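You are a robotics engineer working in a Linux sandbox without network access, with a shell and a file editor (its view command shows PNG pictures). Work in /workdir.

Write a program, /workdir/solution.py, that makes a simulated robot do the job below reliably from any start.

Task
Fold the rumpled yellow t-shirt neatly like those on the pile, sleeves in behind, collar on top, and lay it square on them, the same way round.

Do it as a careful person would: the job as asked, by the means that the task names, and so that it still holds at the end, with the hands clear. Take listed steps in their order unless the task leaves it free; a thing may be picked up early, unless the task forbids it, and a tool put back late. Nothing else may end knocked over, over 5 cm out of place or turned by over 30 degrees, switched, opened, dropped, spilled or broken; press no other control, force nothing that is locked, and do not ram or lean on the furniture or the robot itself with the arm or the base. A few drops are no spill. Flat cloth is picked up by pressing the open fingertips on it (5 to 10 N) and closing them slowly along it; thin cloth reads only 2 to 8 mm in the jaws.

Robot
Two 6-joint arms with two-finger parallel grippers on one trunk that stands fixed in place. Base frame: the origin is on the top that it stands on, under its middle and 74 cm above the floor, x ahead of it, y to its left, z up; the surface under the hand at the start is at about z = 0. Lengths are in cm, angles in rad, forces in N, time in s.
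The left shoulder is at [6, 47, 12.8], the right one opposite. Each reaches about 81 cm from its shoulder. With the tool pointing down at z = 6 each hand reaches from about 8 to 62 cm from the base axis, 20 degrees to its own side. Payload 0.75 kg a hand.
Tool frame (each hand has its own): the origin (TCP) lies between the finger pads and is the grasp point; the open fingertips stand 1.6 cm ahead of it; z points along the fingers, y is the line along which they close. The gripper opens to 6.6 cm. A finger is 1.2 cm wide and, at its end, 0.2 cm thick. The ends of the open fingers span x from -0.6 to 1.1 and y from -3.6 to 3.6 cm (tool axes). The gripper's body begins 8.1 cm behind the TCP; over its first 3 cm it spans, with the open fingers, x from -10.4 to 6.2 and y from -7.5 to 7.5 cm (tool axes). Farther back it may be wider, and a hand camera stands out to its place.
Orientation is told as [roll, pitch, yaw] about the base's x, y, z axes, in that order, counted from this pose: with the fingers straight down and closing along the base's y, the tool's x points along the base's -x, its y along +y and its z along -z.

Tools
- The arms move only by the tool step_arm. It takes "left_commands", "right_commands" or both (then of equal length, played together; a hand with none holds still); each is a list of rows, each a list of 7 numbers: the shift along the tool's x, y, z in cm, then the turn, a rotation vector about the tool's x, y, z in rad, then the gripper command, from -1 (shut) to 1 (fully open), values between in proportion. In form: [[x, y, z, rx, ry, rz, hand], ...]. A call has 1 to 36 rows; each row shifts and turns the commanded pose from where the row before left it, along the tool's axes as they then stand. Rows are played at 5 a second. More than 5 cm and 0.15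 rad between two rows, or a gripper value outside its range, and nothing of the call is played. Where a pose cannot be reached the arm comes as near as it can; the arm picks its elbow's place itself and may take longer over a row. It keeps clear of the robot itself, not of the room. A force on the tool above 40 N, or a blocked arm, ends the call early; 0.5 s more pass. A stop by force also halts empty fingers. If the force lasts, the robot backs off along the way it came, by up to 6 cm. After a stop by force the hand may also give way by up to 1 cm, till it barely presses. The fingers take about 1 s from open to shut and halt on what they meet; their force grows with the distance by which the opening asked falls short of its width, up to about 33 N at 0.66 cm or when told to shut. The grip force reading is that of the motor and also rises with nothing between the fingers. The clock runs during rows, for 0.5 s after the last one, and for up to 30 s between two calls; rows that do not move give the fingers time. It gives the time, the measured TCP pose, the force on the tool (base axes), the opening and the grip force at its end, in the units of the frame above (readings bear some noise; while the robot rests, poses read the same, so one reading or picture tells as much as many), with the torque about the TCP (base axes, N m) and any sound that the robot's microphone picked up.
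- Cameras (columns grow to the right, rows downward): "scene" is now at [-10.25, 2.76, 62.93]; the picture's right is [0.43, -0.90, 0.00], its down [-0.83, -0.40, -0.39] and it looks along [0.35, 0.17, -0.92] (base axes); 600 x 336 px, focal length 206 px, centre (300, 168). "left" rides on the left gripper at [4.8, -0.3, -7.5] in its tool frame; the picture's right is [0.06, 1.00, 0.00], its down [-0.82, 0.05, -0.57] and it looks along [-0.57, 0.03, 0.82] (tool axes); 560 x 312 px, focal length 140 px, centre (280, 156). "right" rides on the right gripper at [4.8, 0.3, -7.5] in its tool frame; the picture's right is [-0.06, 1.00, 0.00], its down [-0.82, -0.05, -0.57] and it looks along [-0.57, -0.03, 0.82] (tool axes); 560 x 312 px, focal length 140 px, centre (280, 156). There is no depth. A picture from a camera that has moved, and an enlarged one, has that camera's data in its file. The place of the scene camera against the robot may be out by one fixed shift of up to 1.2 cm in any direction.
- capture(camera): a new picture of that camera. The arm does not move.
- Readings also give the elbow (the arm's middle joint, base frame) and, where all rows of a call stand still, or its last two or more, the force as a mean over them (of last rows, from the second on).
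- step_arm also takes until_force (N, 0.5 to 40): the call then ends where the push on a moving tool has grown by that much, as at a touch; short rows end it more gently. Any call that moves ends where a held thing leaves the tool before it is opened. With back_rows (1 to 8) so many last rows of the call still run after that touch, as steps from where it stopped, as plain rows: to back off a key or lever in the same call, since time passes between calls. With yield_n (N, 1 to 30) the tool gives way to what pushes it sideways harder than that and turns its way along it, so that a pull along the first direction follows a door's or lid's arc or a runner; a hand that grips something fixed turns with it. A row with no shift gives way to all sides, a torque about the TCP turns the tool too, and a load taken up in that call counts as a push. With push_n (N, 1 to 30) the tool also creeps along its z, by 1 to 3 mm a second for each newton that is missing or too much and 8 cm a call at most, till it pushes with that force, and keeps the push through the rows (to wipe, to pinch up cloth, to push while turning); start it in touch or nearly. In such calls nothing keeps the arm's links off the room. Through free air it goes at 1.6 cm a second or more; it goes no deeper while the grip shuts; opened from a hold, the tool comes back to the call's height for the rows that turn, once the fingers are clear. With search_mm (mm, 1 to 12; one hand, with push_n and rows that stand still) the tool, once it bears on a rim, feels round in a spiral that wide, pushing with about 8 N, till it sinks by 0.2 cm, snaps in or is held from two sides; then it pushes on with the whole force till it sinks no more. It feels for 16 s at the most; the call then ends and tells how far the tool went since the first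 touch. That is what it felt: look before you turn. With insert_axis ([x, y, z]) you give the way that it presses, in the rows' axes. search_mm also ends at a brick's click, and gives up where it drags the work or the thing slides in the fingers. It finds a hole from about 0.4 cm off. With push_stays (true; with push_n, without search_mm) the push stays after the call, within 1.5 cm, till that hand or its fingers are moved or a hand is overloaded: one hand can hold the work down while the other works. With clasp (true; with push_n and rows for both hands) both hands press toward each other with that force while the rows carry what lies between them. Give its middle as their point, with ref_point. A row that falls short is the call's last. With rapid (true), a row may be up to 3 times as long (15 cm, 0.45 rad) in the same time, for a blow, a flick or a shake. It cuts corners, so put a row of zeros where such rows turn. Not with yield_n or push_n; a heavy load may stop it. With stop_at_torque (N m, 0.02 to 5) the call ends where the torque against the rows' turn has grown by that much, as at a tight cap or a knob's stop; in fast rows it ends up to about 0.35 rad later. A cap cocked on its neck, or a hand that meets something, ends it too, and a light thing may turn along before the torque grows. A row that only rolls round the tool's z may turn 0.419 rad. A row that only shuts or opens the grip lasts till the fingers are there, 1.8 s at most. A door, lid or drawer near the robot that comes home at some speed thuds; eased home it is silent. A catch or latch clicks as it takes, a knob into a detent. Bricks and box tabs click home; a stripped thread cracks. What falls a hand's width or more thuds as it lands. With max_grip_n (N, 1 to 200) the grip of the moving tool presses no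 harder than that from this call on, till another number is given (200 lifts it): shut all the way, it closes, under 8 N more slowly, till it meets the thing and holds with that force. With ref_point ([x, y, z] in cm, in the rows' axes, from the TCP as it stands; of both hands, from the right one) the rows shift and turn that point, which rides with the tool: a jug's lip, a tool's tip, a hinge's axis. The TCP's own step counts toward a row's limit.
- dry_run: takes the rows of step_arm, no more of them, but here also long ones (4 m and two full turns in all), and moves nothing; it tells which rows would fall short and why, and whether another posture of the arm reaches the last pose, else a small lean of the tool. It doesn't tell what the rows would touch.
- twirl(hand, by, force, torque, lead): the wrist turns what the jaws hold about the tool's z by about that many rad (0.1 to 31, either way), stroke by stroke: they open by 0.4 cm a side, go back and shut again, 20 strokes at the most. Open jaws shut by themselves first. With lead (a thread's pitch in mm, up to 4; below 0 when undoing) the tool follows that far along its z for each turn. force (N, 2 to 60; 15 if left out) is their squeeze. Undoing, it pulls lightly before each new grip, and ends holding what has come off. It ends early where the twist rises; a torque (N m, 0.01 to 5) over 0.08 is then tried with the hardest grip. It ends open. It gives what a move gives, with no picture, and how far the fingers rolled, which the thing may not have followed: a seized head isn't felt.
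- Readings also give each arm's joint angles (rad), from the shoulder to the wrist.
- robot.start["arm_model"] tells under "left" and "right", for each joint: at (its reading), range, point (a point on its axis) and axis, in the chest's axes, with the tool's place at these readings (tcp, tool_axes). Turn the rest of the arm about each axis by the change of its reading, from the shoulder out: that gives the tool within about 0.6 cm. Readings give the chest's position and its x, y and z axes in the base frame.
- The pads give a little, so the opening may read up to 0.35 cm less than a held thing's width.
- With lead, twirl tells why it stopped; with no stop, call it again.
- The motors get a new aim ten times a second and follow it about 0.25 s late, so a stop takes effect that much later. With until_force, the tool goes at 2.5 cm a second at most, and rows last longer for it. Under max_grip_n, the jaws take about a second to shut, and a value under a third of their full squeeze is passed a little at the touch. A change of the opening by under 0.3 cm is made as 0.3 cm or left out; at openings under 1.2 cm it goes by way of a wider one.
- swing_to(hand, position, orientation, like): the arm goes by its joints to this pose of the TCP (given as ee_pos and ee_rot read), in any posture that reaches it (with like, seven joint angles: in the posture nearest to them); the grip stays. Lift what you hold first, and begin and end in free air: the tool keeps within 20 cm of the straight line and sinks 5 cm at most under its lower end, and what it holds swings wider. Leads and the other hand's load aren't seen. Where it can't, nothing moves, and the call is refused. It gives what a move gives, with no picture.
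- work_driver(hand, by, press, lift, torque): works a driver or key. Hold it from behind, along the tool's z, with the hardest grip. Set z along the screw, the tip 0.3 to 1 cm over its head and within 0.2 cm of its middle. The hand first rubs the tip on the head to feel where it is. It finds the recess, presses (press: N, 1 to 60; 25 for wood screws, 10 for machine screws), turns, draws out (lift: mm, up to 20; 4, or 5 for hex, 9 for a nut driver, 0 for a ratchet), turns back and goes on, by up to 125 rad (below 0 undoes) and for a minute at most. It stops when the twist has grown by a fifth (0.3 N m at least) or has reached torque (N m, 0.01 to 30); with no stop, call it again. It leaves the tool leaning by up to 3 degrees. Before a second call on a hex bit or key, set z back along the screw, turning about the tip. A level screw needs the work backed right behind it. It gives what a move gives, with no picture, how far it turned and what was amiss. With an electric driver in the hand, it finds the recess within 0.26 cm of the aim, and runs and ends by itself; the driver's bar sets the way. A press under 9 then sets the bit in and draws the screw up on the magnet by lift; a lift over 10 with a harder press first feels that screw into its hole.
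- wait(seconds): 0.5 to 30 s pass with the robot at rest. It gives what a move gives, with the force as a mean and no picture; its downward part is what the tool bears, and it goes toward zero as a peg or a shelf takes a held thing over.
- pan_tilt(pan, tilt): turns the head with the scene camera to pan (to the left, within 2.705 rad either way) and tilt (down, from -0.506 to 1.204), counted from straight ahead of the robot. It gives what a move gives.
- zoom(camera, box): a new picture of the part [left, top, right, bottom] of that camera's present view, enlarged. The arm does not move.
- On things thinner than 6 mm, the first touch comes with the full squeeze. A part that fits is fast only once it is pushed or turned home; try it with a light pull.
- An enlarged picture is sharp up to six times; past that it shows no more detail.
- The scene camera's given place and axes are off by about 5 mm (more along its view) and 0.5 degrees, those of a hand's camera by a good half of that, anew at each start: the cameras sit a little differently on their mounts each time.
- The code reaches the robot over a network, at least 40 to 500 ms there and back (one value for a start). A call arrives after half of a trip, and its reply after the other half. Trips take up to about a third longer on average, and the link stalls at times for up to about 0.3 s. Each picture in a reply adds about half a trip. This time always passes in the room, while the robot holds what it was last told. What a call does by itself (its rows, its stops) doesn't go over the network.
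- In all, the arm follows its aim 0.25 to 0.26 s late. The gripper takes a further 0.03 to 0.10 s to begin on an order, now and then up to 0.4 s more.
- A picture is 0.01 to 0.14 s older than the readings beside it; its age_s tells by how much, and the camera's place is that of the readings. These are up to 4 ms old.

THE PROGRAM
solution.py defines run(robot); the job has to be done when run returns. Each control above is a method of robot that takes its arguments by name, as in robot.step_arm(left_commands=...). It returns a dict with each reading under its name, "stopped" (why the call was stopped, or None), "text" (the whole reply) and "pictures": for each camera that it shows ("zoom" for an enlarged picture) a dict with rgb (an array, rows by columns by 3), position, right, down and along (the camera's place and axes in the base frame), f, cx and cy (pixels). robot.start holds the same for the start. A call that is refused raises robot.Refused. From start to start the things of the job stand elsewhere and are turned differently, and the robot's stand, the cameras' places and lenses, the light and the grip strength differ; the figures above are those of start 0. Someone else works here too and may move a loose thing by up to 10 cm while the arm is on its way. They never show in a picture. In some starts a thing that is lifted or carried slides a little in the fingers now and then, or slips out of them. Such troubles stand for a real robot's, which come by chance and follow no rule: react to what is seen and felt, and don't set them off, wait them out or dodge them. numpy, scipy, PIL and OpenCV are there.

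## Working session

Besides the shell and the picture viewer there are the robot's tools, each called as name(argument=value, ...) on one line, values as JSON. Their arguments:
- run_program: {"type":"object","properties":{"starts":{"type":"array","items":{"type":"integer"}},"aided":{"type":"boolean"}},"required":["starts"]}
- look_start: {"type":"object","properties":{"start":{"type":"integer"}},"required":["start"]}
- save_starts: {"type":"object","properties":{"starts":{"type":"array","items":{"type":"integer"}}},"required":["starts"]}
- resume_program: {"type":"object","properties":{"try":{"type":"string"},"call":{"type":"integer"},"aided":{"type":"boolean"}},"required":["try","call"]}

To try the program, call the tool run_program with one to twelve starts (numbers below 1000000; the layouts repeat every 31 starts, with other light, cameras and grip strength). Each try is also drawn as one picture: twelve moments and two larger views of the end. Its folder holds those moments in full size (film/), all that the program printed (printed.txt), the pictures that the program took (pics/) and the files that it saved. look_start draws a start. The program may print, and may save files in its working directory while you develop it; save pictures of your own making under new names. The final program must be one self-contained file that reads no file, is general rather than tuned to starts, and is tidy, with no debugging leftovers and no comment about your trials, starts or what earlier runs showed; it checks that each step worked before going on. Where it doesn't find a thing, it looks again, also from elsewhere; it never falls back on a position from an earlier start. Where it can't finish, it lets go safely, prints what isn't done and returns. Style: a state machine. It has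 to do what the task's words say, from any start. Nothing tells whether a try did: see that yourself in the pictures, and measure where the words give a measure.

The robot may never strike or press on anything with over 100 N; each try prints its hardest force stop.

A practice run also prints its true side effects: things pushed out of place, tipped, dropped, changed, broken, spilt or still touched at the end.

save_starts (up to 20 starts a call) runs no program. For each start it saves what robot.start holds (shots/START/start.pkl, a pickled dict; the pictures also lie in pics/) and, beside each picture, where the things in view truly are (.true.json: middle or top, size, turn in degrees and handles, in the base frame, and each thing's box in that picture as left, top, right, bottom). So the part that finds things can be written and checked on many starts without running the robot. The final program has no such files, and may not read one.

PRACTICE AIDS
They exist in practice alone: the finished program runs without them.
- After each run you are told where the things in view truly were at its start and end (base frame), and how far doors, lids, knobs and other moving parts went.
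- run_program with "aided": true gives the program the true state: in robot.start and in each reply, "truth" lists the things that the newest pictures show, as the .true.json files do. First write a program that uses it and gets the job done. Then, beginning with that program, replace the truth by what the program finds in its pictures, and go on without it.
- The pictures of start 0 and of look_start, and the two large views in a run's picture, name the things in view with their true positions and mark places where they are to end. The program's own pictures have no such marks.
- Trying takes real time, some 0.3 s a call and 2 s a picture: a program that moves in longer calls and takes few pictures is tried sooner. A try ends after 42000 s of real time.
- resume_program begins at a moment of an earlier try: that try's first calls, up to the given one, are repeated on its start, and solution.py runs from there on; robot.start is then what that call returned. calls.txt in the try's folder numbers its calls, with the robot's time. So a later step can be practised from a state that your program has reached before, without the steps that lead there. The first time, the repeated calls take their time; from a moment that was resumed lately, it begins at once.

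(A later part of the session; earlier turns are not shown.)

```bash
cd /workdir; cat src/f_plan.py src/g_hands.py
```

```text
# ---------------------------------------------------------------- planning

TWIST_STEP = math.radians(10)
TWISTS = TWIST_STEP * np.arange(-14, 15)
TILTS = np.radians(np.arange(-30, 51, 5))
LEANS = turn([(0, 0, 0)] + [angle * at_height(direction(azimuth), 0.0) for angle in np.radians(np.arange(12, 100, 12))
                            for azimuth in np.radians(np.arange(0, 360, 20))])


def pose_costs(side, point, axes, pile, partner=None):
    """How awkward poses are: out of reach, or near the post, the pile, the table or the other hand."""
    span, stoop, bend, forearm = arm_posture(side, point + 1.0 * UP, axes)
    roll = np.arctan2((forearm * axes[..., 1]).sum(-1), -(forearm * axes[..., 0]).sum(-1))
    cost = 8 * excess(span - WRIST_REACH + 0.3) + 0.1 * excess(span - 55) + 1000 * excess(stoop - STOOP + 0.02)
    cost += 100 * excess(bend - WRIST_BEND + 0.08)
    sideways = unit(np.cross(UP, forearm))
    droop = (np.cross(sideways, forearm) * axes[..., 2]).sum(-1)
    cost += 30 * excess(0.3 - droop) + 30 * excess(np.abs(roll) - 2.5)
    hull = point + np.swapaxes(axes @ GRIPPER_HULL.T, -1, -2)
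    arm = (point - HAND * axes[..., 2])[..., None, :] - forearm[..., None, :] * np.array([[0], [9], [18]])
    cost += 0.2 * excess(16 - np.linalg.norm(arm[..., 0, :2] - SHOULDER[side][:2], axis=-1))
    gap = np.minimum(post_distance(hull).min(-1), post_distance(arm).min(-1) - 3.5)
    cost += 0.5 * excess(5 - gap) + 15 * excess(2.8 - gap)
    cost += 5 * excess(1 - hull[..., 2].min(-1))
    if pile.distance(point) < 25 and point[2] < 25:
        cost += 5 * excess(2 - np.maximum(pile.distance(hull), hull[..., 2] - Pile.HEIGHT).min(-1))
    if partner is not None:
        middle = (point[:2] + partner[:2]) / 2
        cost += 3 * excess(((hull[..., :2] - middle) @ unit(partner[:2] - middle)).max(-1) + 2.5)
    return cost + (1.0 if point[2] < 10 else 0.3) * (1 + axes[..., 2, 2]) + (point[2] < 10) * 2 * axes[..., 2, 1] ** 2


class Pinch:
    """Where the fingers are to pinch, and the heading of the line along which they close."""

    def __init__(self, point, closing, height=0.3, strictness=4.0):
        self.point, self.closing, self.strictness = at_height(point, height), closing, strictness


class Plan:
    """Poses for one hand or two along legs of points, so that the cloth in the fingers is twisted little.

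    A hand starts with a Pinch or from the pose in which it holds cloth already. A leg gives each
    hand an array of points.
    """

    def __init__(self, pile, starts, legs, twist_cost=1.0):
        self.pile, self.twist_cost, sides = pile, twist_cost, list(starts)
        first = {side: start.point if isinstance(start, Pinch) else start[0] for side, start in starts.items()}
        lines = {side: np.vstack([first[side]] + [leg[side] for leg in legs]) for side in sides}
        ends = np.cumsum([0] + [len(leg[sides[0]]) for leg in legs])
        self.cost, poses = 0.0, {}
        for side in sides:
            cost, axes = self._axes_along(side, starts[side], lines[side], lines.get(OTHER[side]))
            self.cost += cost
            poses[side] = list(zip(lines[side], axes))
        self.starts = {side: poses[side][0] for side in sides}
        self.legs = [{side: poses[side][a + 1:b + 1] for side in sides} for a, b in zip(ends, ends[1:])]

    def _axes_along(self, side, start, points, partners):
        """Chooses first the yaw at each point and then the lean, each time for the whole way at once."""
        pinching = isinstance(start, Pinch)
        if partners is None:
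            partners, turns = [None] * len(points), np.zeros(len(points))
        else:
            turns = np.unwrap([heading(between) for between in partners - points])
        natural = (start.closing - QUARTER if pinching else yaw_of(start[1])) + turns - turns[0]
        bearings = np.unwrap([bearing(side, point) for point in points])
        yaws = list((bearings + wrapped(natural - bearings, TWIST_STEP))[:, None] + TWISTS)
        options = [LEANS @ tool_axes(yaw[:, None], 0.0) for yaw in yaws]
        if pinching:
            options[0] = tool_axes(yaws[0][:, None], TILTS)
            first = start.strictness * wrapped(yaws[0] - natural[0], math.pi) ** 2 + 0.15 * TWISTS ** 2
        else:
            yaws[0] = bearings[:1] + wrapped(natural[0] - bearings[0])
            options[0], first = start[1][None, None], 0.0
        costs = [pose_costs(side, *stop) for stop in zip(points, options, itertools.repeat(self.pile), partners)]
        twists = [after - before[:, None] for before, after in zip(yaws, yaws[1:])]
        total, chosen = cheapest_chain(
            [first + costs[0].min(1)] + [0.35 * (cost.min(1) + 0.05 * TWISTS ** 2) for cost in costs[1:]],
            [3 * self.twist_cost * (twist - shared) ** 2 + 50 * excess(np.abs(twist) - 1)
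             for twist, shared in zip(twists, np.diff(turns))])
        options = [option[index] for option, index in zip(options, chosen)]
        _, leans = cheapest_chain([cost[index] * (1 if k else 4) for k, (cost, index) in enumerate(zip(costs, chosen))],
                                  [6 * (1 - before[..., 2] @ after[..., 2].T) for before, after in zip(options, options[1:])])
        return total, [option[index] for option, index in zip(options, leans)]


class EdgePlan(Plan):
    """Poses for two hands that hold folded cloth by its creases, each with one finger under it.

    A tool is rolled about its crease, pitched about the line between the hands as the cloth comes
    to hang, and swivelled a little about the vertical if need be. edge_of tells for each hand
    whether it holds the shirt's right crease (1) or its left one (-1).
    """

    ROLL, PITCH, SWIVEL = np.radians(np.mgrid[28:119:15, -45:91:15, -30:31:15].reshape(3, -1))

    def __init__(self, pile, starts, legs, edge_of):
        self.edge_of = edge_of
        super().__init__(pile, starts, legs)

    def _axes_along(self, side, start, points, partners):
        grips = (turn(np.outer(self.SWIVEL, UP)) @ turn(np.outer(self.PITCH, (-self.edge_of[side], 0, 0)))
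                 @ turn(np.outer(self.ROLL, (0, -1, 0))))
        hanging = np.clip((points[:, 2] - points[-1, 2]) / 15, 0, 1)
        strains = [(6 - 5 * share) * (self.PITCH - 0.8 * share) ** 2 + (3 - 2 * share) * (self.ROLL - 0.8 - 0.4 * share) ** 2
                   + 6 * self.SWIVEL ** 2 for share in hanging]
        chains = []
        for upright in tool_axes(np.array([QUARTER, -QUARTER]), 0.0):
            options = [turn(heading(between) * UP) @ grips @ upright for between in partners - points]
            costs = [0.35 * (pose_costs(side, point, option, self.pile, partner) + strain)
                     for point, option, partner, strain in zip(points, options, partners, strains)]
            if isinstance(start, Pinch):
                costs[0] = 3 * costs[0] + 1000 * (self.ROLL > self.ROLL.min()) + 8 * self.PITCH ** 2 + 10 * self.SWIVEL ** 2
            else:
                options[0], costs[0] = start[1][None], np.zeros(1)
            steps = [3 - before.reshape(-1, 9) @ after.reshape(-1, 9).T for before, after in zip(options, options[1:])]
            total, chosen = cheapest_chain(costs, [3 * step + 20 * excess(step - 1) for step in steps])
            chains.append((total, [option[index] for option, index in zip(options, chosen)]))
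        return min(chains, key=cost_of)


def cost_of(option):
    return option[0]


def cheapest_chain(costs, step_costs):
    """One choice from each list of costs, so that they and the steps between them cost least: (cost, choices)."""
    total, came_from = costs[0], []
    for cost, step in zip(costs[1:], step_costs):
        ways = total[:, None] + step
        came_from.append(ways.argmin(0))
        total = ways.min(0) + cost
    chosen = [total.argmin()]
    for links in reversed(came_from):
        chosen.insert(0, links[chosen[0]])
    return float(total.min()), chosen


def slope_down(length, drag, end_height=1.2):
    """The profile, as (way still to go, height), on which hanging cloth of this length is laid down."""
    share = np.linspace(0, 1, 9)
    return np.stack([(length + drag) * (1 - share), end_height + (length + 2.5 - end_height) * (1 - share ** 1.35)], -1)


def lay_points(spot, way, profile):
    """The points of a hand that follows a profile along a way and ends above spot."""
    return at_height(np.asarray(spot)[:2] - profile[:, :1] * way, profile[:, 1])


def post_gap(side, points, height):
    """How far ahead of the post an arm passes on its way to points at this height; negative if it passes behind."""
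    shoulder = SHOULDER[side][:2]
    offset = points[..., :2] - shoulder
    post = POST_FOOT[:2] + np.multiply.outer((height + 8) / POST_TOP[2], (POST_TOP - POST_FOOT)[:2]) - shoulder
    share = np.clip((offset * post).sum(-1) / ((offset * offset).sum(-1) + 1e-6), 0, 1)
    nearest = share[..., None] * offset - post
    return np.linalg.norm(nearest, axis=-1) * np.where((share < 1) & (nearest[..., 0] < 0), -1, 1)


def detour(side, points):
    """The shifts that take points out of the zone above the shoulder and keep the arm off the post."""
    offset = points[..., :2] - SHOULDER[side][:2]
    shift = unit(offset) * np.maximum(20 - np.linalg.norm(offset, axis=-1, keepdims=True), 0)
    shift[..., 0] += 1.2 * np.maximum(15 - post_gap(side, points, points[..., 2]), 0)
    return at_height(shift, 0.0)


def with_detour(ways, weights):
    """The ways of two hands, shifted alike as far as either of them needs it."""
    left, right = (detour(side, ways[side]) for side in SIDES)
    shift = np.where(np.abs(left) > np.abs(right), left, right) * np.reshape(weights, (-1, 1))
    return {side: way + shift for side, way in ways.items()}


def lift_points(starts, ends, count=6):
    """Ways on which two hands rise early, turn about each other and keep the cloth between them spread."""
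    share = np.linspace(0, 1, count + 1)[1:]
    first, last = (pair["left"] - pair["right"] for pair in (starts, ends))
    angles = heading(first) + share ** 1.5 * wrapped(heading(last) - heading(first))
    spans = np.interp(share, (0, 1), (np.linalg.norm(first[:2]), np.linalg.norm(last[:2])))
    start, end = sum(starts.values()) / 2, sum(ends.values()) / 2
    middles = start + (end - start) * np.stack([share ** 1.5, share ** 1.5, 1 - (1 - share) ** 2], -1)
    ways = {side: middles + at_height(SIGN[side] * spans[:, None] / 2 * direction(angles), 0.0) for side in SIDES}
    return with_detour(ways, np.minimum(3 * (1 - share), 1))


def hang_and_lay(starts, ends, way, profile):
    """Two legs: from the pinches up into a hang, and from there down along a profile to the ends."""
    lay = {side: lay_points(ends[side], way, profile) for side in SIDES}
    raised = {side: at_height(starts[side], max(starts[side][2], 3) + 1) for side in SIDES}
    lift = lift_points(raised, {side: lay[side][0] for side in SIDES})
    return [{side: np.vstack([raised[side], lift[side]]) for side in SIDES}, {side: lay[side][1:] for side in SIDES}]


# ---------------------------------------------------------------- handling cloth

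class Hands:
    """Pinches cloth, carries it and lets go of it."""

    TRAVEL_HEIGHT, HOVER_HEIGHT = 13.0, 2.6
    PINCH_FORCE, SPREAD_FORCE, DRIFT = 8.0, 4.0, 0.4
    SCOOP_FORCE, SCOOP_OPENING, SCOOP_GAP, SCOOP_SLIDE, SCOOP_DEPTH = 5.0, 5.0, 1.5, 4.0, 2.3
    LAYER = 0.078
    REST = {side: outward(side, (33, 47 * SIGN[side], 24), 0.0) for side in SIDES}

    def __init__(self, arms):
        self.arms = arms

    def _route(self, side, point, axes):
        """A way to a pose above the things on the table, turning the wrist the way that is free."""
        start, start_axes = self.arms.aim[side]
        start = at_height(start, max(start[2], self.TRAVEL_HEIGHT))
        end = at_height(point, max(point[2] + 2, self.TRAVEL_HEIGHT) if point[2] < self.TRAVEL_HEIGHT else point[2])
        middle = (start + end) / 2
        middle[0] = max(middle[0], min(20.0, 34.0 - abs(middle[1])))
        middle += detour(side, middle)
        twists = [wrapped(yaw_of(each) - bearing(side, place)) for place, each in ((start, start_axes), (end, axes))]
        lean = (lean_of(start_axes) + lean_of(axes)) / 2
        halfway = turn(lean) @ tool_axes(bearing(side, middle) + sum(twists) / 2, 0.0)
        return [(start, start_axes), (middle, halfway), (end, axes), (point, axes)]

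    def go(self, poses, openings=None):
        self.arms.move({side: self._route(side, *pose) for side, pose in poses.items()}, openings=openings)

    def park(self):
        """Takes the hands out of the camera's view, keeping most of their twist."""
        poses = {}
        for side in SIDES:
            (point, axes), rest = self.arms.aim[side], self.REST[side][0]
            if np.linalg.norm(point - rest) > 1:
                twist = np.clip(wrapped(yaw_of(axes) - bearing(side, point)), -1.6, 1.6)
                poses[side] = rest, tool_axes(bearing(side, rest) + twist, 0.0)
        if poses:
            self.go(poses)

    def _short_of(self, poses, width):
        return {side: pose for side, pose in poses.items() if not self.arms.holds_cloth(side) or self.arms.width(side) < width}

    def pinch(self, poses, opening, ridges=1):
        """Pinches so many layers up into a ridge; a hand that gets too few tries again, wider and harder."""
        arms = self.arms
        self.go({side: (point + self.HOVER_HEIGHT * UP, axes) for side, (point, axes) in poses.items()},
                dict.fromkeys(poses, opening))
        for attempt in range(3):
            if attempt:
                self.spread_and_let_go(poses, opening)
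                opening = min(opening + 0.8, FULL_OPENING)
                arms.move({side: [(arms.aim[side][0] + 1.5 * UP, None)] for side in poses})
                arms.move({side: [(point + self.HOVER_HEIGHT * UP, axes)] for side, (point, axes) in poses.items()},
                          2.0, dict.fromkeys(poses, opening))
            self._touch({side: point for side, (point, _) in poses.items()})
            self._press(poses, self.PINCH_FORCE + 2 * attempt + 0.4 * ridges)
            arms.work_fingers(dict.fromkeys(poses, 0.0), 3 + round(opening / 2))
            arms.flush()
            poses = self._short_of(poses, (1.8 * ridges - 1.15) * self.LAYER)
            if not poses:
                return
        raise Setback("the fingers did not catch the cloth")

    @staticmethod
    def _fingers(axes):
        """For a tool that is rolled over a crease: the way from its lower finger to the upper one, and into the cloth."""
        upwards = np.sign(axes[2, 1]) * axes[:, 1]
        return upwards, unit(at_height(upwards + axes[:, 2], 0.0))

    def scoop(self, poses, layers):
        """Slides the lower fingers in under the creases of folded cloth, up to these poses, and shuts the upper ones on it."""
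        arms, opening = self.arms, self.SCOOP_OPENING
        inwards = {side: unit(at_height(poses[OTHER[side]][0] - poses[side][0], 0.0)) for side in SIDES}
        half_gaps = {side: opening / 2 * self._fingers(axes)[0] for side, (_, axes) in poses.items()}
        poses = {side: (at_height(point, 0.0) - (self.SCOOP_DEPTH + self.SCOOP_GAP) * inwards[side] + 1.06 * half_gaps[side], axes)
                 for side, (point, axes) in poses.items()}
        self.go({side: (point + self.HOVER_HEIGHT * UP, axes) for side, (point, axes) in poses.items()},
                dict.fromkeys(poses, opening))
        for attempt in range(2):
            if attempt:
                self.slide_out(poses)
                arms.move({side: [(point + self.HOVER_HEIGHT * UP, axes)] for side, (point, axes) in poses.items()},
                          2.0, dict.fromkeys(poses, opening))
            self._touch({side: point for side, (point, _) in poses.items()})
            self._press(poses, self.SCOOP_FORCE + 2 * attempt)
            arms.queue({side: [(arms.aim[side][0] + (1 + attempt) * inwards[side], None)] for side in poses}, 1.01)
            arms.work_fingers(dict.fromkeys(poses, 0.0), 7,
                              {side: self.SCOOP_SLIDE * inwards[side] - half_gaps[side] for side in poses})
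            arms.pause(poses, 1)
            arms.flush()
            poses = self._short_of(poses, (layers - 1) * self.LAYER)
            if not poses:
                return
        raise Setback("the fingers did not get under the cloth")

    def slide_out(self, sides):
        """Opens the upper fingers and draws the lower ones out from under the creases."""
        ways = {side: self._fingers(self.arms.aim[side][1]) for side in sides}
        self.arms.work_fingers(dict.fromkeys(sides, 1.6), 2, {side: 0.5 * upwards for side, (upwards, _) in ways.items()})
        self.arms.pause(sides, 1)
        self.arms.work_fingers(dict.fromkeys(sides, 4.0), 4,
                               {side: 1.4 * upwards - 4.3 * inwards for side, (upwards, inwards) in ways.items()})
        self._lift_off(sides)

    def _touch(self, points):
        """Lowers the hovering fingertips onto the cloth, allowing for their lag and their drift from the shoulder."""
        arms = self.arms
        points = {side: point - at_height(self.DRIFT * direction(bearing(side, point)), 0.0) for side, point in points.items()}
        if max(np.linalg.norm(arms.lag(side)[:2]) for side in points) > 1.0:
            arms.move({side: [(at_height(point - arms.lag(side), arms.aim[side][0][2] - 0.7), None)]
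                       for side, point in points.items()})
        arms.move({side: [(point - arms.lag(side) + rise * UP, None) for rise in (0.9, -0.1 - 5 * give(side, point))]
                   for side, point in points.items()}, 1.5)

    def _press(self, sides, force):
        """Feels its way down till the fingertips bear on something, and queues the rest of the push."""
        arms = self.arms
        for attempt in range(4):
            arms.queue({side: [(arms.aim[side][0] - UP * np.clip(
                (force - arms.push(side)) * give(side, arms.aim[side][0]), -0.3, 1.0), None)] for side in sides})
            if attempt == 3 or all(arms.push(side) > 0.35 * force for side in sides):
                return arms.pause(sides, 1)
            arms.flush()

    def carry(self, leg, speed, rest=0):
        """Takes the held cloth along a leg of a plan, lets it come to rest and makes sure that it is still held."""
        self.arms.queue(leg, speed)
        self.arms.pause(leg, rest)
        self.arms.flush()
        if not all(self.arms.holds_cloth(side) for side in leg):
            raise Setback("the cloth slipped out of the fingers")

    def lay(self, leg, speed, exact=1):
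        """Carries along a leg, making up for the joints' lag on so many of its last points."""
        count = len(leg["left"])
        self.carry({side: poses[:-exact] for side, poses in leg.items()}, speed)
        for first in range(count - exact, count, 3):
            lags = {side: np.clip(self.arms.lag(side), -2, 2) for side in leg}
            self.carry({side: [(point - lags[side], axes) for point, axes in poses[first:first + 3]]
                        for side, poses in leg.items()}, speed if first + 3 < count else min(speed, 2.0))

    def let_go(self, sides, opening=3.5, sweep=(0.0, 0.0)):
        """Opens and lifts the fingers, which first sweep the pinched ridge flat if asked."""
        self.arms.work_fingers(dict.fromkeys(sides, opening), 2)
        self.arms.pause(sides, 2)
        self._lift_off(sides, sweep)

    def _lift_off(self, sides, sweep=(0.0, 0.0)):
        arms = self.arms
        swept = {side: arms.aim[side][0] + at_height(sweep, 0.0) for side in sides}
        arms.queue({side: [(point, None), (point + 3 * UP - 2 * arms.aim[side][1][:, 2], None)]
                    for side, point in swept.items()}, 2.0)
        arms.flush()

    def withdraw(self, side):
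        """Opens a hand wherever it has got to and takes it to its rest by the joints."""
        arms = self.arms
        arms.work_fingers({side: 3.5}, 2)
        arms.pause([side], 2)
        with contextlib.suppress(Setback):
            arms.move({side: [(at_height(arms.aim[side][0], max(arms.aim[side][0][2], self.TRAVEL_HEIGHT)), None)]})
        arms.resync()
        arms.swing(side, *self.REST[side])

    def set_down(self, height):
        """Queues the lowering of both hands till their fingertips bear lightly on something at this height."""
        arms = self.arms
        arms.queue({side: [(arms.aim[side][0] - (arms.place(side)[2] - height + self.SPREAD_FORCE * give(
            side, arms.aim[side][0])) * UP, None)] for side in SIDES}, 1.0)

    def spread_and_let_go(self, sides, opening, shift=(0.0, 0.0)):
        """Opens fingers whose tips bear on the cloth, which draws the pinched ridge out again, and lifts them."""
        self.arms.work_fingers(dict.fromkeys(sides, opening), 3 + round(opening / 2), dict.fromkeys(sides, at_height(shift, 0.0)))
        self.arms.pause(sides, 1)
        self._lift_off(sides)
```

```bash
cd /workdir; cat src/h_survey.py
```

```text
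# ---------------------------------------------------------------- where to work

def reach_cost(side, points, height=0.0):
    """How awkward it is for a hand to work above these points of the table."""
    distance = np.linalg.norm(points - SHOULDER[side][:2], axis=-1)
    stretch = np.hypot(distance, max(height - 13, 0)) - 0.5 * min(height, 14)
    return (0.01 * excess(stretch - 56) + 0.5 * excess(stretch - 69) + 0.2 * excess(22 - distance)
            + 0.5 * excess(12 - post_gap(side, points, height)))


def pair_cost(points, height=0.0):
    """How awkward it is for both hands to work above their points at once."""
    cost = 30 * excess(-0.1 - unit(points["left"] - points["right"])[..., 1])
    for side in SIDES:
        arm, other = (points[each] - SHOULDER[side][:2] for each in (side, OTHER[side]))
        share = np.clip((other * arm).sum(-1) / ((arm * arm).sum(-1) + 1e-6), 0, 1)
        cost += reach_cost(side, points[side], height)
        cost += 0.1 * excess(13 - np.linalg.norm(other - share[..., None] * arm, axis=-1))
    return cost


def snug_cost(points):
    """How awkward it is for hands that work close together to lean away from each other."""
    return sum(20 * excess(0.2 - (unit(points[side] - points[OTHER[side]])
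                                  * unit(SHOULDER[side][:2] - points[side])).sum(-1)) for side in SIDES)


def both_ways(first, second):
    """The two ways to share two things out between the hands."""
    return [{"left": first, "right": second}, {"left": second, "right": first}]


class Floor:
    """How ill each point of the table suits cloth that only lies there, and cloth that has to be seen and pinched."""

    def __init__(self, eyes):
        points, edge = TABLE_GRID.points(), eyes.table.top.field
        self.things = things = np.minimum(eyes.table.things.field, eyes.pile.distance(points))
        hidden = eyes.behind_pile(eyes.PILE_MARGIN).field
        self.blocked = excess(1.5 - things) + 0.03 * excess(5 - things)
        self.loose = 0.15 * np.minimum(self.blocked, 16) + 0.08 * np.clip(edge + 2, 0, 12) + 0.1 * np.clip(2 - hidden, 0, 4)
        self.firm = excess(2.5 - np.minimum(things, hidden)) + excess(edge + 2.5) + 0.05 * excess(edge + 6)
        self.middles = points[(self.firm < 0.5) & (np.abs(points[..., 1]) < 44) & (points[..., 0] > 0) & (points % 2 == 0).all(-1)]
        room = np.minimum(things, -edge) - 0.3 * np.linalg.norm(points - (25, 0), axis=-1)
        self.middle = points.reshape(-1, 2)[room.argmax()]


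def sampled(field, points):
    cells = np.clip(np.round(TABLE_GRID.cells(points)).astype(int), 0, np.array(TABLE_GRID.shape) - 1)
    return field[cells[..., 0], cells[..., 1]]


class Places:
    """The frames in which the shirt lies fairly free on the table, with the cost of each.

    The shirt is given by the points of its body and by those of its sleeves, which may ride up on things.
    """

    def __init__(self, floor, body, sleeves):
        self.floor, footprint = floor, np.vstack([body, sleeves])
        origins, angles, costs = [], [], []
        for angle in np.radians(np.arange(-180, 180, 7.5)):
            turned = Frame((0, 0), angle).world(footprint)
            origins.append(floor.middles - turned.mean(0))
            angles.append(np.full(len(floor.middles), angle))
            points = origins[-1][:, None] + turned
            costs.append(sampled(floor.loose, points).sum(1) + sampled(floor.blocked, points[:, :len(body)]).max(1)
                         + 0.01 * np.linalg.norm(floor.middles - (20, 0), axis=1))
        costs = np.concatenate(costs)
        kept = costs < costs.min() + 30
        self.origins, self.angles, self.costs = np.vstack(origins)[kept], np.concatenate(angles)[kept], costs[kept]
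        self.v = direction(self.angles)
        self.u = self.v[:, ::-1] * (1, -1)

    def world(self, local):
        return self.origins + local[0] * self.u + local[1] * self.v

    def pair(self, spots, shift=(0, 0), height=0.0):
        """The cost in each frame of having the hands above these spots."""
        return pair_cost({side: self.world(np.add(spot, shift)) for side, spot in spots.items()}, height)

    def firm(self, *spots):
        """The cost in each frame of needing these spots on the table and in plain view."""
        return sum(sampled(self.floor.firm, self.world(spot)) for spot in spots)

    def lay(self, spots, way, profile):
        """The cost in each frame of laying cloth down along a way, with the hands ending on these spots."""
        return self.pair(spots) + self.pair(spots, -profile[0, 0] * np.array(way), profile[0, 1])

    def best(self, costs):
        total = self.costs + costs
        return float(total.min()), Frame(self.origins[total.argmin()], self.angles[total.argmin()])


def lattice(us, vs):
    return np.array([(u, v) for u in us for v in vs], float)


# The shirt's parts and pinches in its own frame, and the ways of the hands as (way still to go, height).
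BODY = lattice(np.linspace(-HALF_WIDTH, HALF_WIDTH, 9), np.linspace(-LENGTH, -2, 11))
SLEEVES = np.array([(way * u, v) for way in (1, -1) for u, v in ((19, -7), (24, -10), (18, -12), (21.5, -14), (19, -18))])
DIAGONAL = Frame((-4.75, -26.75), -2.25)
TOP_PINCH, HEM_PINCH = -3.3, 2.0 - LENGTH
SHOULDER_SPOT, CORNER_SPOT = (12.3, -4.0), (13.4, HEM_PINCH)
SHEET_SLOPE = slope_down(40, 6)
DIAGONAL_SLOPE = slope_down(30, 6, 1.5)
TRAIL_SLOPE = slope_down(51, 4, 6)
FIRST_FOLD_SLOPE = np.array([(41, 35.5), (35, 32), (29, 25.5), (23, 18.5), (16, 13), (10, 8.2), (5, 4.5), (0, 1.0)])
SECOND_FOLD_RISE = np.array([(1.8, 5), (5.5, 10), (10.5, 14.5), (15, 16.5), (19, 16.5)])
SECOND_FOLD_SLOPE = np.array([(14, 11.8), (9.5, 8.2), (4.7, 4.4), (0, 1.0)])
GRIP_LEVEL, HALF_FOLD_TRAVEL = -4.2, 7.8
PLEAT_SLOPE = np.array([(-3.2, 43), (-3.2, 41.6), (-3, 40.2), (-0.5, 38.6), (3.2, 36.3), (8.5, 31), (14, 25.5), (16.8, 21.5),
                        (16, 17.5), (12, 14.3), (8, 10.7), (4.2, 7), (1.5, 4.2), (0, 2.3)])
HALF_FOLD_RISE = np.array([(-7.8, 4), (-7.8, 14), (-7.8, 25), (-7.8, 35.5)])
HALF_FOLD_SLOPE = np.vstack([[(-2, 35.5), (3.2, 35.5)], PLEAT_SLOPE[5:]])
PACKET_SLOPE = np.array([(17.5, 21), (17.5, 19), (17, 15.8), (12.5, 14), (7.5, 10.5), (3.2, 6.5), (0.7, 3.8), (0, 2.2)])


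def fold_spots(way, top_hand):
    """The ends of a side's crease, shared out between the hands."""
    return {top_hand: np.array([way * CREASE, TOP_PINCH]), OTHER[top_hand]: np.array([way * HEM_CREASE, HEM_PINCH])}


def across(spot, right_hand):
    """A spot on the shirt's right and its mirror image, shared out between the hands."""
    return {right_hand: np.array(spot), OTHER[right_hand]: np.array(spot) * (-1, 1)}


class Survey:
    """The best places on this table for each step, as (cost, frame), with an eye to the steps that follow."""

    def __init__(self, eyes):
        self.pile, self.floor = eyes.pile, Floor(eyes)
        self.edge_of = {side: -int(SIGN[side]) if self.pile.frame.v[0] > 0 else int(SIGN[side]) for side in SIDES}
        self.strips = {key: place for way in (1, -1) for key, place in self._strips(way).items()}

    def _strips(self, way):
        """Where to lay the shirt as its first side is folded, by that side and the hand at the collar."""
        body = BODY.copy()
        body[:, 0] = way * np.minimum(way * body[:, 0], CREASE)
        places = Places(self.floor, np.unique(body, axis=0), SLEEVES[way * SLEEVES[:, 0] < 0])
        later = np.minimum(*(places.pair(spots) + places.pair(spots, (way * 19, 0), 15)
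                             for spots in (fold_spots(-way, side) for side in SIDES)))
        later += places.firm(*lattice((-CREASE, CREASE), (TOP_PINCH, -22, HEM_PINCH)), (0, 0), (0, -LENGTH))
        grips = {side: np.array([(CREASE + 2) * self.edge_of[side], GRIP_LEVEL]) for side in SIDES}
        later += places.pair(grips) + places.pair(grips, (0, -6), 38) + 0.5 * places.pair(grips, (0, -24), 21)
        later += snug_cost({side: places.world(spot + (0, -4)) for side, spot in grips.items()})
        later += sum(0.15 * excess(13 - sampled(self.floor.things, places.world(spot)))
                     for spot in lattice((-CREASE, CREASE), (GRIP_LEVEL, GRIP_LEVEL - 9)))
        later += 0.3 * wrapped(places.angles - self.pile.frame.angle) ** 2
        return {(way, side): places.best(later + places.lay(fold_spots(way, side), (way, 0), FIRST_FOLD_SLOPE))
                for side in SIDES}

    def _flat(self):
        """The places for the whole shirt, and the cost in each of going on to fold it."""
        places = Places(self.floor, BODY, SLEEVES)
        later = np.min([cost + places.pair(fold_spots(way, side))
                        + places.firm(*fold_spots(way, side).values(), (way * 14, -LENGTH), (way * 14, -30))
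                        for (way, side), (cost, _) in self.strips.items()], 0)
        return places, later + places.firm((-8, 0), (8, 0))

    @functools.cache
    def sheet(self, spot, right_hand):
        """Where to lay the whole shirt, held by its shoulders or by the corners of its hem."""
        places, later = self._flat
        way = (0, 1 if spot == SHOULDER_SPOT else -1)
        return places.best(later + places.lay(across(spot, right_hand), way, SHEET_SLOPE))

    @functools.cache
    def diagonal(self, first, way):
        """Where to lay the shirt out between a cuff, in the first hand and on this side, and the far corner of its hem."""
        def placed(points):
            local = DIAGONAL.local(points)
            return np.stack([way * local[..., 0], -np.abs(local[..., 1])], -1)

        places = Places(self.floor, placed(BODY[DIAGONAL.local(BODY)[:, 1] < 1]), placed(SLEEVES))
        later = np.minimum(*(places.pair({side: placed(spot) for side, spot in across(SHOULDER_SPOT, hand).items()})
                             + self.sheet(SHOULDER_SPOT, hand)[0] for hand in SIDES))
        later += places.firm(*placed(lattice((-12, 0, 12), [-2])))
        if way < 0:
            later += 10 + min(self.sheet(CORNER_SPOT, hand)[0] for hand in SIDES) - min(self.strips.values(), key=cost_of)[0]
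        return places.best(later + places.lay(across((way * 24, 0), first), (0, 1), DIAGONAL_SLOPE))

    @functools.cache
    def trail(self, side):
        """Where one hand draws the hanging shirt out, so that the other hand reaches its far end."""
        places = Places(self.floor, lattice((-6, 0, 6), np.arange(-48, -5, 4)), lattice([0], (-4, 0)))
        costs = sum(places.pair({side: (0, 0), OTHER[side]: (0, v)}) + places.firm((0, v)) for v in (-48, -38))
        costs += reach_cost(side, places.world((0, -TRAIL_SLOPE[0, 0])), TRAIL_SLOPE[0, 1])
        costs += min(self.diagonal(side, way)[0] for way in (1, -1))
        return places.best(costs + 4 * (1 - np.cos(places.angles - SIGN[side] * math.pi / 4)))
```

```bash
cd /workdir; cat src/i_job.py
```

```text
# ---------------------------------------------------------------- the job

class State(enum.Enum):
    CALIBRATE = "calibrate"
    ASSESS = "assess"
    SHAKE_OUT = "shake_out"
    LAY_BY_SHOULDERS = "lay_by_shoulders"
    LAY_BY_HEM = "lay_by_hem"
    FOLD_FIRST_SIDE = "fold_first_side"
    FOLD_SECOND_SIDE = "fold_second_side"
    FOLD_ONTO_PILE = "fold_onto_pile"
    FOLD_IN_HALF = "fold_in_half"
    LAY_ON_PILE = "lay_on_pile"
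    CHECK_PILE = "check_pile"
    RECOVER = "recover"
    DONE = "done"
    GIVE_UP = "give_up"


class Job:
    """The state machine: each state is a method that returns the next one."""

    TIME_LIMIT, MOST_SETBACKS, WORST_PLAN = 600.0, 12, 80.0
    HEAD_POSES = ((Eyes.PAN, Eyes.TILT), (0.6, 1.15), (-0.6, 1.15), (0.0, 0.85))
    THICKNESS = {State.FOLD_SECOND_SIDE: 0.8, State.FOLD_IN_HALF: 1.3, State.LAY_ON_PILE: 1.3}
    FOLDING = (State.FOLD_SECOND_SIDE, State.FOLD_ONTO_PILE, State.FOLD_IN_HALF, State.LAY_ON_PILE)
    FOLD_OPENING, FOLD_MARGIN, STRETCH, SLACK = 3.2, (-0.6, 0.6), 1.4, 0.6
    RELEASE, SWEEP = 1.5, 3.0
    NECK_ON_PILE, SPREAD, DIRECT = 10.3, 0.4, True

    def __init__(self, robot):
        self.robot = robot
        self.arms = Arms(robot)
        self.hands = Hands(self.arms)
        self.eyes = Eyes(robot)
        self.survey = self.sight = None
        self.collar = self.hem = self.trunk = self.laid_in = None
        self.folded, self.sides_to_fold = (), ()
        self.last_move = None
        self.shakes = self.lays = self.refolds = self.setbacks = 0

    def run(self):
        state = State.CALIBRATE
        while state not in (State.DONE, State.GIVE_UP):
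            try:
                state = getattr(self, state.value)()
            except (Setback, self.robot.Refused) as setback:
                print(f"{state.value}: {setback}")
                state = self._after(setback, state)
        getattr(self, state.value)()

    def _after(self, setback, state):
        """A shirt that lies out of the hands' reach is laid elsewhere; after other setbacks they are freed first."""
        self.setbacks += 1
        if self.setbacks > self.MOST_SETBACKS:
            return State.GIVE_UP
        if not isinstance(setback, OutOfReach) or state is State.SHAKE_OUT or any(map(self.arms.holds_cloth, SIDES)):
            return State.RECOVER
        if state is State.FOLD_ONTO_PILE:
            return State.FOLD_IN_HALF
        self.sides_to_fold = (1, -1)
        return State.FOLD_FIRST_SIDE if state in self.FOLDING[:3] else State.SHAKE_OUT

    # ---- looking

    def calibrate(self):
        """Finds how the scene camera sits by looking at the shut fingertips."""
        eyes, sightings = self.eyes, []
        eyes.turn_head()
        self.hands.go(Hands.REST, dict.fromkeys(SIDES, 0.0))
        backdrop = eyes.capture()
        for x, y, tilt in ((18, 28, 0.6), (45, 25, 0.1)):
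            self.hands.go({side: outward(side, (x, y * SIGN[side], 11), tilt) for side in SIDES})
            for side in SIDES:
                tip, axes = self.arms.pose(side)
                picture = eyes.enlarge(tip, 7)
                pixel = fingertip_pixel(View(picture), backdrop, tip, axes)
                if pixel is not None:
                    sightings.append((picture, tip, pixel))
        if len(sightings) > 1:
            eyes.correction = camera_correction(sightings)[0]
        eyes.calibrated = True
        return State.ASSESS

    def look(self, height):
        """Finds the pile, the table and the shirt, turning the head elsewhere for what does not show."""
        eyes = self.eyes
        self.hands.park()
        self.sight = None
        for index, head in enumerate(self.HEAD_POSES):
            if index:
                eyes.turn_head(*head)
            eyes.capture()
            eyes.find_pile()
            if eyes.pile is not None:
                if self.survey is None or eyes.pile.shift_from(self.survey.pile) > 2:
                    eyes.table = Table(eyes.overview)
                    self.survey = Survey(eyes)
                self.sight = eyes.find_shirt(height)
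            if self.sight is not None:
                break
        if index:
            eyes.turn_head()
            eyes.capture()
        if eyes.pile is None:
            raise Setback("the pile is nowhere to be seen")

    def assess(self):
        """Looks at how the shirt lies and chooses the next move."""
        self.look(self.THICKNESS.get(self.last_move, CLOTH_HEIGHT))
        if self.sight is None:
            raise Setback("the shirt is nowhere to be seen")
        state = None
        if self.folded:
            state = self._judge_packet() if self.last_move in self.FOLDING[2:] else None
            state = state or self._judge_folds()
        if state is None:
            self.folded = ()
            state = self._judge_spread()
        return State.GIVE_UP if self.arms.reading["time"] > self.TIME_LIMIT and state not in self.FOLDING else state

    def _judge_spread(self):
        sight, silhouette, former = self.sight, self.sight.silhouette, self.collar
        self.collar = sight.collar_above_print(10)
        if self.collar is not None:
            self.trunk = trunk = sight.trunk(self.collar)
            self.sides_to_fold = [way for way, side in trunk.sides.items() if side.seen]
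            faults = [(LENGTH - trunk.length) / 2.4, (2 * HALF_WIDTH - trunk.width(-31)) / 4.2,
                      abs(trunk.frame.local(sight.print_middle)[0]) / 2.0, sight.wrinkles(trunk) / 25]
            faults += [edge.roughness / 0.8 for edge in (trunk.hem, *trunk.sides.values())]
            if trunk.hem.seen and self.sides_to_fold and max(faults) < 1 + 0.4 * max(self.lays - 2, 0):
                return State.FOLD_FIRST_SIDE
        elif silhouette.area > 750:
            self.collar = self._find_collar(former)
        hems = likely_hems(silhouette)
        if self.last_move in (State.LAY_BY_SHOULDERS, State.LAY_BY_HEM):
            expected = self.laid_in.world((0, -LENGTH))
            hems = [(doubt - 5 * (np.linalg.norm(frame.origin - expected) < 9), frame, width) for doubt, frame, width in hems]
        self.hem = min(hems, key=lambda hem: hem[0], default=None)
        hem_shows = self.hem is not None and self.hem[0] < 3.5
        if self.lays >= 5 or not (hem_shows or self.collar is not None):
            return State.SHAKE_OUT
        by_hem = self.collar is None or (self.last_move is State.LAY_BY_SHOULDERS and self.lays >= 2 and hem_shows)
        return State.LAY_BY_HEM if by_hem else State.LAY_BY_SHOULDERS

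    def _find_collar(self, former):
        """The collar of a shirt whose print does not show; a poorer likeness will do where the last move should have left it."""
        expected = [] if former is None else [former.origin]
        if self.last_move is State.SHAKE_OUT:
            expected += [self.laid_in.world(DIAGONAL.local((0, 0)) * (way, 1)) for way in (1, -1)]
        for error, collar in self.sight.collars():
            if error < (0.42 if any(np.linalg.norm(collar.origin - spot) < 8 for spot in expected) else 0.26):
                return collar
        return None

    def _judge_folds(self):
        """The next move for a shirt that has been folded, or None if it has to be spread out again."""
        neck = self.sight.neck(self.laid_in.angle)
        if neck is None:
            return None
        self.trunk = trunk = self.sight.trunk(neck, self.folded)
        open_sides = [way for way in (1, -1) if way not in self.folded]
        if trunk.length < 40 or trunk.hem.roughness > 1.2 or self.sight.wrinkles(trunk) > 45 + 15 * self.refolds or any(
                trunk.sides[way].roughness > 0.9 or abs(trunk.sides[way].slope) > 0.16 for way in open_sides):
            return None
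        faults = {way: max(abs(trunk.reach(way, -5) - CREASE) / 2.1, abs(trunk.reach(way, -40) - HEM_CREASE) / 2.6,
                           trunk.sides[way].bulge / 1.3) for way in self.folded}
        worst = max(faults.values())
        if not open_sides:
            worst = max(worst, abs(trunk.width(-5) - 2 * CREASE) / 2.1, (trunk.width(-40) - trunk.width(-5)) / 1.5,
                        abs(trunk.reach(1, -5) - trunk.reach(-1, -5)) / 3.8)
        if worst < 1 + 0.2 * self.refolds:
            return State.FOLD_SECOND_SIDE if open_sides else State.FOLD_ONTO_PILE if self.DIRECT else State.FOLD_IN_HALF
        self.refolds += 1
        self.sides_to_fold = open_sides or [min(faults, key=faults.get)]
        return State.FOLD_FIRST_SIDE

    def _judge_packet(self):
        """The last move if the shirt lies folded in half and fit for the pile, else None."""
        if self.sight.print_middle is None:
            return None
        self.trunk = trunk = self.sight.trunk(Frame(self.sight.print_middle, self.laid_in.angle).moved((0, PRINT_DEPTH)), self.folded)
        faults = [abs(trunk.top + trunk.length - 2 * Pile.HALF_SIZE[1]) / 2.6, abs(trunk.hem.slope) / 0.15]
        faults += [abs(trunk.width(v) - 2 * CREASE) / 2.6 for v in (-4, -18)]
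        faults += [side.bulge / 1.4 for side in trunk.sides.values()]
        return State.LAY_ON_PILE if max(faults) < 1 + 0.2 * self.refolds else None

    # ---- spreading the shirt out

    def _cheapest(self, options, kind=Plan):
        """The plan, and what goes with it, of the least awkward option: a cost, the arguments of a plan and more."""
        total, best = math.inf, None
        for cost, arguments, *more in sorted(options, key=cost_of):
            if cost < total:
                plan = kind(self.eyes.pile, *arguments)
                if cost + plan.cost < total and plan.cost < self.WORST_PLAN:
                    total, best = cost + plan.cost, (plan, *more)
        if best is None:
            raise OutOfReach("the hands cannot work there")
        return best

    def shake_out(self):
        """Hangs the shirt from a corner, takes its lowest corner too and lays it out between the two."""
        self.last_move, self.lays, self.collar = State.SHAKE_OUT, 0, None
        self.shakes += 1
        first, trail = self._draw_trail()
        self.eyes.capture()
        sight = self.eyes.find_shirt()
        if sight is None:
            raise Setback("the trailing shirt does not show")
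        cloth = sight.silhouette.grid.points()[sight.silhouette.mask]
        tip = cloth[trail.local(cloth)[:, 1].argmin()]
        inwards = unit(cloth[np.linalg.norm(cloth - tip, axis=1) < 4].mean(0) - tip)
        pinch = Pinch(tip + 2.0 * inwards, heading(inwards) + QUARTER, strictness=1)
        span = min(np.linalg.norm(self.arms.place(first) - pinch.point) + 4, 51)
        second, options = OTHER[first], []
        for way in (1, -1):
            spots = across((way * span / 2, 0), first)
            cost, frame = self.survey.diagonal(first, way)
            legs = hang_and_lay({first: self.arms.aim[first][0], second: pinch.point},
                                {side: frame.world(spot) for side, spot in spots.items()}, frame.v, DIAGONAL_SLOPE)
            options.append((cost, ({first: self.arms.aim[first], second: pinch}, legs, 0.3), frame))
        plan, self.laid_in = self._cheapest(options)
        self.hands.pinch({second: plan.starts[second]}, 3.2)
        self.hands.carry(plan.legs[0], 4.0, rest=3)
        self.hands.carry(plan.legs[1], 3.5)
        self.hands.let_go(SIDES)
        return State.ASSESS

    def _draw_trail(self):
        """Lifts the shirt by a corner that stands out and draws it over the table; tells the hand and where."""
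        silhouette = self.sight.silhouette
        radii = np.linalg.norm(silhouette.outline - silhouette.centre, axis=1)
        tips = sorted(tips_of(silhouette), key=lambda tip: -np.roll(radii, 20 - tip[0])[:41].mean())
        if not tips:
            raise Setback("no corner of the shirt shows")
        index, inwards, _ = tips[max(self.shakes - 2, 0) % min(3, len(tips))]
        pinch = Pinch(silhouette.outline[index] + 2.3 * inwards, heading(inwards) + QUARTER, 0.4, 0.7)
        options = []
        for side in SIDES:
            cost, frame = self.survey.trail(side)
            lay = lay_points(frame.origin, frame.v, TRAIL_SLOPE)
            lift = np.array([at_height(pinch.point, 14), at_height((3 * pinch.point + lay[0]) / 4, 38), lay[0]])
            plan = {side: pinch}, [{side: lift}, {side: lay[1:]}], 0.1
            options.append((cost + 4 * (SIGN[side] * self.eyes.pile.frame.origin[1] > 0), plan, side, frame))
        plan, side, frame = self._cheapest(options)
        self.hands.pinch(plan.starts, 4.0)
        self.hands.carry(plan.legs[0], 4.5, rest=3)
        self.hands.carry(plan.legs[1], 4.0)
        return side, frame

    def lay_by_shoulders(self):
        """Hangs the shirt from its shoulders and lays it down face up; a shaken-out one may cover its own print."""
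        face_up = self.last_move is State.SHAKE_OUT or self.sight.area_of(self.sight.print, self.collar, (0, -14), (8, 9)) > 2
        pinches = []
        for way in (1, -1):
            seam, inwards = np.array([way * 12.5, -2.8]), unit([-way * 0.45, -1])
            edge = self.collar.local(self.sight.silhouette.nearest_edge(self.collar.world(seam)))
            edge = edge if np.linalg.norm(edge - seam) < 2 else seam
            pinches.append(Pinch(self.collar.world(edge + 1.8 * inwards),
                                 self.collar.angle - QUARTER + heading(inwards), strictness=2))
        return self._lay_sheet(State.LAY_BY_SHOULDERS, pinches, face_up)

    def lay_by_hem(self):
        """Hangs the shirt from the corners of its hem and lays it down face up."""
        _, frame, width = self.hem
        face_up = self.sight.area_of(self.sight.print, frame, (0, LENGTH - PRINT_DEPTH), (9, 9)) > 10
        pinches = [Pinch(frame.world((way * (width / 2 - 2.3), 1.7)), frame.angle, strictness=3) for way in (1, -1)]
        return self._lay_sheet(State.LAY_BY_HEM, pinches, face_up)

    def _lay_sheet(self, move, pinches, face_up):
        """Lifts the shirt by two pinches, the first on its right as it lies, and draws it out over the table."""
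        spot, way = (SHOULDER_SPOT, 1) if move is State.LAY_BY_SHOULDERS else (CORNER_SPOT, -1)
        options = []
        for hand in SIDES:
            starts = dict(zip((hand, OTHER[hand]), pinches if face_up else pinches[::-1]))
            points = {side: pinch.point for side, pinch in starts.items()}
            cost, frame = self.survey.sheet(spot, hand)
            cost += pair_cost({side: point[:2] for side, point in points.items()})
            ends = {side: frame.world(end) for side, end in across(spot, hand).items()}
            options.append((cost, (starts, hang_and_lay(points, ends, way * frame.v, SHEET_SLOPE), 0.7), frame))
        plan, frame = self._cheapest(options)
        self.hands.pinch(plan.starts, 3.2)
        self.last_move, self.laid_in, self.lays = move, frame, self.lays + 1
        self.hands.carry(plan.legs[0], 4.0, rest=3)
        self.hands.carry(plan.legs[1], 3.5)
        if face_up:
            self.hands.set_down(0.3)
            self.hands.spread_and_let_go(SIDES, 3.5)
        else:
            self.hands.let_go(SIDES, 3.2)
        return State.ASSESS

    # ---- folding

    def _crease_ends(self, way, top, hem):
        """Where to pinch a crease that lies so far out at the shoulder and at the hem, in the trunk's frame."""
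        shoulder = np.clip(self.trunk.top_at(way * top) - 2.0, TOP_PINCH - 1.5, TOP_PINCH + 0.8)
        return np.array([way * top, shoulder]), np.array([way * hem, self.trunk.hem.at(way * hem) + 2.0])

    def _hem_crease(self, way):
        """How far out a side is to be creased at the hem, so that a pleat in the cloth cannot widen the strip."""
        return HEM_CREASE - np.clip(HALF_WIDTH - self.trunk.reach(way, -40), 0, 2)

    def fold_first_side(self):
        """Hangs the shirt from the crease of one side and lays it down over that side and its sleeve."""
        trunk, options = self.trunk, []
        for (way, top_hand), (cost, frame) in self.survey.strips.items():
            if way not in self.sides_to_fold:
                continue
            if way in self.folded:
                top, hem = self._crease_ends(way, trunk.reach(way, -5) - 1.2, trunk.reach(way, -40) - 1.2)
            else:
                top, hem = self._crease_ends(way, CREASE + self.FOLD_MARGIN[0], self._hem_crease(way) + self.FOLD_MARGIN[0])
            points = {top_hand: trunk.frame.world(top), OTHER[top_hand]: trunk.frame.world(hem)}
            spots = fold_spots(way, top_hand)
            spots[top_hand][1] += self.STRETCH / 2
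            spots[OTHER[top_hand]][1] = spots[top_hand][1] - max(np.linalg.norm(top - hem), 36.5) - self.STRETCH
            pinches = {side: Pinch(point, trunk.frame.angle + QUARTER, strictness=8) for side, point in points.items()}
            legs = hang_and_lay({side: pinch.point for side, pinch in pinches.items()},
                                {side: frame.world(spot) for side, spot in spots.items()}, way * frame.u, FIRST_FOLD_SLOPE)
            options.append((cost + pair_cost(points), (pinches, legs, 3.0), way, frame))
        plan, way, frame = self._cheapest(options)
        self.hands.pinch(plan.starts, self.FOLD_OPENING, ridges=2)
        self.last_move, self.folded, self.laid_in = State.FOLD_FIRST_SIDE, (way,), frame
        self.hands.carry(plan.legs[0], 3.5, rest=3)
        self.hands.lay(plan.legs[1], 2.8)
        self.hands.let_go(SIDES, self.RELEASE, self.SWEEP * way * frame.u)
        return State.ASSESS

    def fold_second_side(self):
        """Lifts the other crease just so far that its side swings under, and sets it down again."""
        trunk, first = self.trunk, self.folded[0]
        way, frame = -first, self.trunk.frame
        top = (3 * CREASE - trunk.reach(first, -5)) / 2
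        ends = self._crease_ends(way, top + self.FOLD_MARGIN[1], self._hem_crease(way) + self.FOLD_MARGIN[1])
        shifts = [np.array([-way * self.SLACK, end * 0.4 * self.STRETCH]) for end in (1, -1)]
        widths = [max(trunk.reach(first, spot[1]) + abs(spot[0]) - 0.5, least) for spot, least in zip(ends, (18, 15))]
        options = []
        for spots, shift, width in zip(both_ways(*ends), both_ways(*shifts), both_ways(*widths)):
            points = {side: frame.world(spot) for side, spot in spots.items()}
            pinches = {side: Pinch(point, frame.angle + QUARTER, strictness=8) for side, point in points.items()}
            legs = [{side: lay_points(frame.world(spots[side] + shift[side]), way * frame.u, profile * width[side] / 19)
                     for side in SIDES} for profile in (SECOND_FOLD_RISE, SECOND_FOLD_SLOPE)]
            options.append((pair_cost(points), (pinches, legs, 3.0)))
        plan, = self._cheapest(options)
        self.hands.pinch(plan.starts, self.FOLD_OPENING, ridges=2)
        self.last_move, self.folded, self.laid_in = State.FOLD_SECOND_SIDE, (first, way), frame
        self.hands.carry(plan.legs[0], 2.8, rest=2)
        self.hands.lay(plan.legs[1], 2.5)
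        self.hands.let_go(SIDES, self.RELEASE, self.SWEEP * way * frame.u)
        return State.ASSESS

    def _crease_grips(self, level):
        """Where the hands are to hold the two creases at this level, and how far each is then from their middle."""
        frame = self.trunk.frame
        spots = {side: self.trunk.edge_at(way, level) - (way * Hands.SCOOP_DEPTH, 0) for side, way in self.survey.edge_of.items()}
        grips = {side: Pinch(frame.world(spot), frame.angle + QUARTER) for side, spot in spots.items()}
        return grips, abs(spots["left"][0] - spots["right"][0]) / 2 + self.SPREAD

    def _abreast(self, frame, half_span, profile):
        """The ways on which the hands, to either side of a frame's middle line, follow a profile to its origin."""
        return {side: lay_points(frame.world((way * half_span, 0)), frame.v, profile) for side, way in self.survey.edge_of.items()}

    def _between(self, grips):
        return Frame(sum(grip.point[:2] for grip in grips.values()) / 2, self.trunk.frame.angle)

    def fold_in_half(self):
        """Lifts the strip by its shoulders and lays it down to and fro, first its lower half and then the upper one."""
        grips, half_span = self._crease_grips(GRIP_LEVEL)
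        end = self._between(grips).moved((0, -HALF_FOLD_TRAVEL))
        legs = [self._abreast(end, half_span, profile) for profile in (HALF_FOLD_RISE, HALF_FOLD_SLOPE)]
        plan, = self._cheapest([(0, (grips, legs, self.survey.edge_of))], EdgePlan)
        self.hands.scoop(plan.starts, 4)
        self.last_move, self.laid_in = State.FOLD_IN_HALF, self.trunk.frame
        self.hands.carry(plan.legs[0], 3.0, rest=2)
        self.hands.lay(plan.legs[1], 2.6, exact=len(HALF_FOLD_SLOPE) - 1)
        self.hands.slide_out(SIDES)
        return State.ASSESS

    def fold_onto_pile(self):
        """Lifts the strip by its shoulders and lays it to and fro on the pile, first its lower half and then the upper one."""
        return self._take_to_pile(State.FOLD_ONTO_PILE, GRIP_LEVEL, 4, PLEAT_SLOPE, self.NECK_ON_PILE + 0.4)

    def lay_on_pile(self):
        """Lifts the folded shirt by its shoulders and the hem under them and lays it on the pile."""
        neck = (self.trunk.length - self.trunk.top) / 2 + 0.3
        return self._take_to_pile(State.LAY_ON_PILE, GRIP_LEVEL - 0.8, 8, PACKET_SLOPE, neck)

    def _take_to_pile(self, move, level, layers, profile, neck):
        """Scoops up the shirt at a level, lifts it clear and lays it on the pile along a profile, its neck so far up."""
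        grips, half_span = self._crease_grips(level)
        height = profile[0, 1] + 0.6 * Pile.HEIGHT

        def legs_from(points):
            lay = self._abreast(self.eyes.pile.frame.moved((0, neck + level)), half_span, profile + (0, Pile.HEIGHT))
            return [lift_points(points, {side: way[0] for side, way in lay.items()}, 4), {side: way[1:] for side, way in lay.items()}]

        options = []
        for drift in (0.0, 0.25, 0.5):
            heights = np.linspace(4, height, 2 + int(height / 12))
            rise = self._abreast(self._between(grips), half_span, np.stack([drift * heights ** 2 / height, heights], -1))
            options.append((0, (grips, [rise, *legs_from({side: way[-1] for side, way in rise.items()})], self.survey.edge_of)))
        plan, = self._cheapest(options, EdgePlan)
        self.hands.scoop(plan.starts, layers)
        self.last_move, self.laid_in = move, self.trunk.frame
        self.hands.carry(plan.legs[0], 3.0, rest=2)
        planned_for = self.eyes.pile
        self.eyes.capture()
        self.eyes.find_pile(0.35)
        if self.eyes.pile.shift_from(planned_for) > 2.0:
            legs = legs_from({side: self.arms.aim[side][0] for side in SIDES})
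            plan, = self._cheapest([(0, (dict(self.arms.aim), legs, self.survey.edge_of))], EdgePlan)
        else:
            self.eyes.pile = planned_for
        self.hands.carry(plan.legs[-2], 2.6, rest=5)
        self.hands.lay(plan.legs[-1], 2.6, exact=len(profile) - 2)
        self.hands.slide_out(SIDES)
        return State.CHECK_PILE

    def check_pile(self):
        self.hands.park()
        return State.DONE

    # ---- ending

    def _free_hands(self):
        """Sets down what hangs from the hands, opens them and takes them to their rest."""
        arms = self.arms
        arms.resync()
        holding = [side for side in SIDES if arms.holds_cloth(side) and arms.place(side)[2] > 17]
        spot = self.survey.floor.middle if self.survey is not None else None
        keeper = min(holding, key=lambda side: reach_cost(side, spot), default=None)
        for side in sorted(SIDES, key=lambda side: side == keeper):
            if side == keeper:
                with contextlib.suppress(Setback):
                    self.hands.go({side: outward(side, at_height(spot, max(arms.place(side)[2], 30)), 0.5)})
                    arms.move({side: [(at_height(spot, 9), None)]})
                arms.resync()
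            self.hands.withdraw(side)

    def recover(self):
        self._free_hands()
        return State.ASSESS if self.eyes.calibrated else State.CALIBRATE

    def done(self):
        print("The shirt lies folded on the pile.")

    def give_up(self):
        try:
            if any(self.arms.holds_cloth(side) for side in SIDES):
                self._free_hands()
        except (Setback, self.robot.Refused) as setback:
            print(f"The hands could not be cleared: {setback}")
        print("Not done: the shirt does not lie neatly folded on the pile.")


def run(robot):
    Job(robot).run()
```

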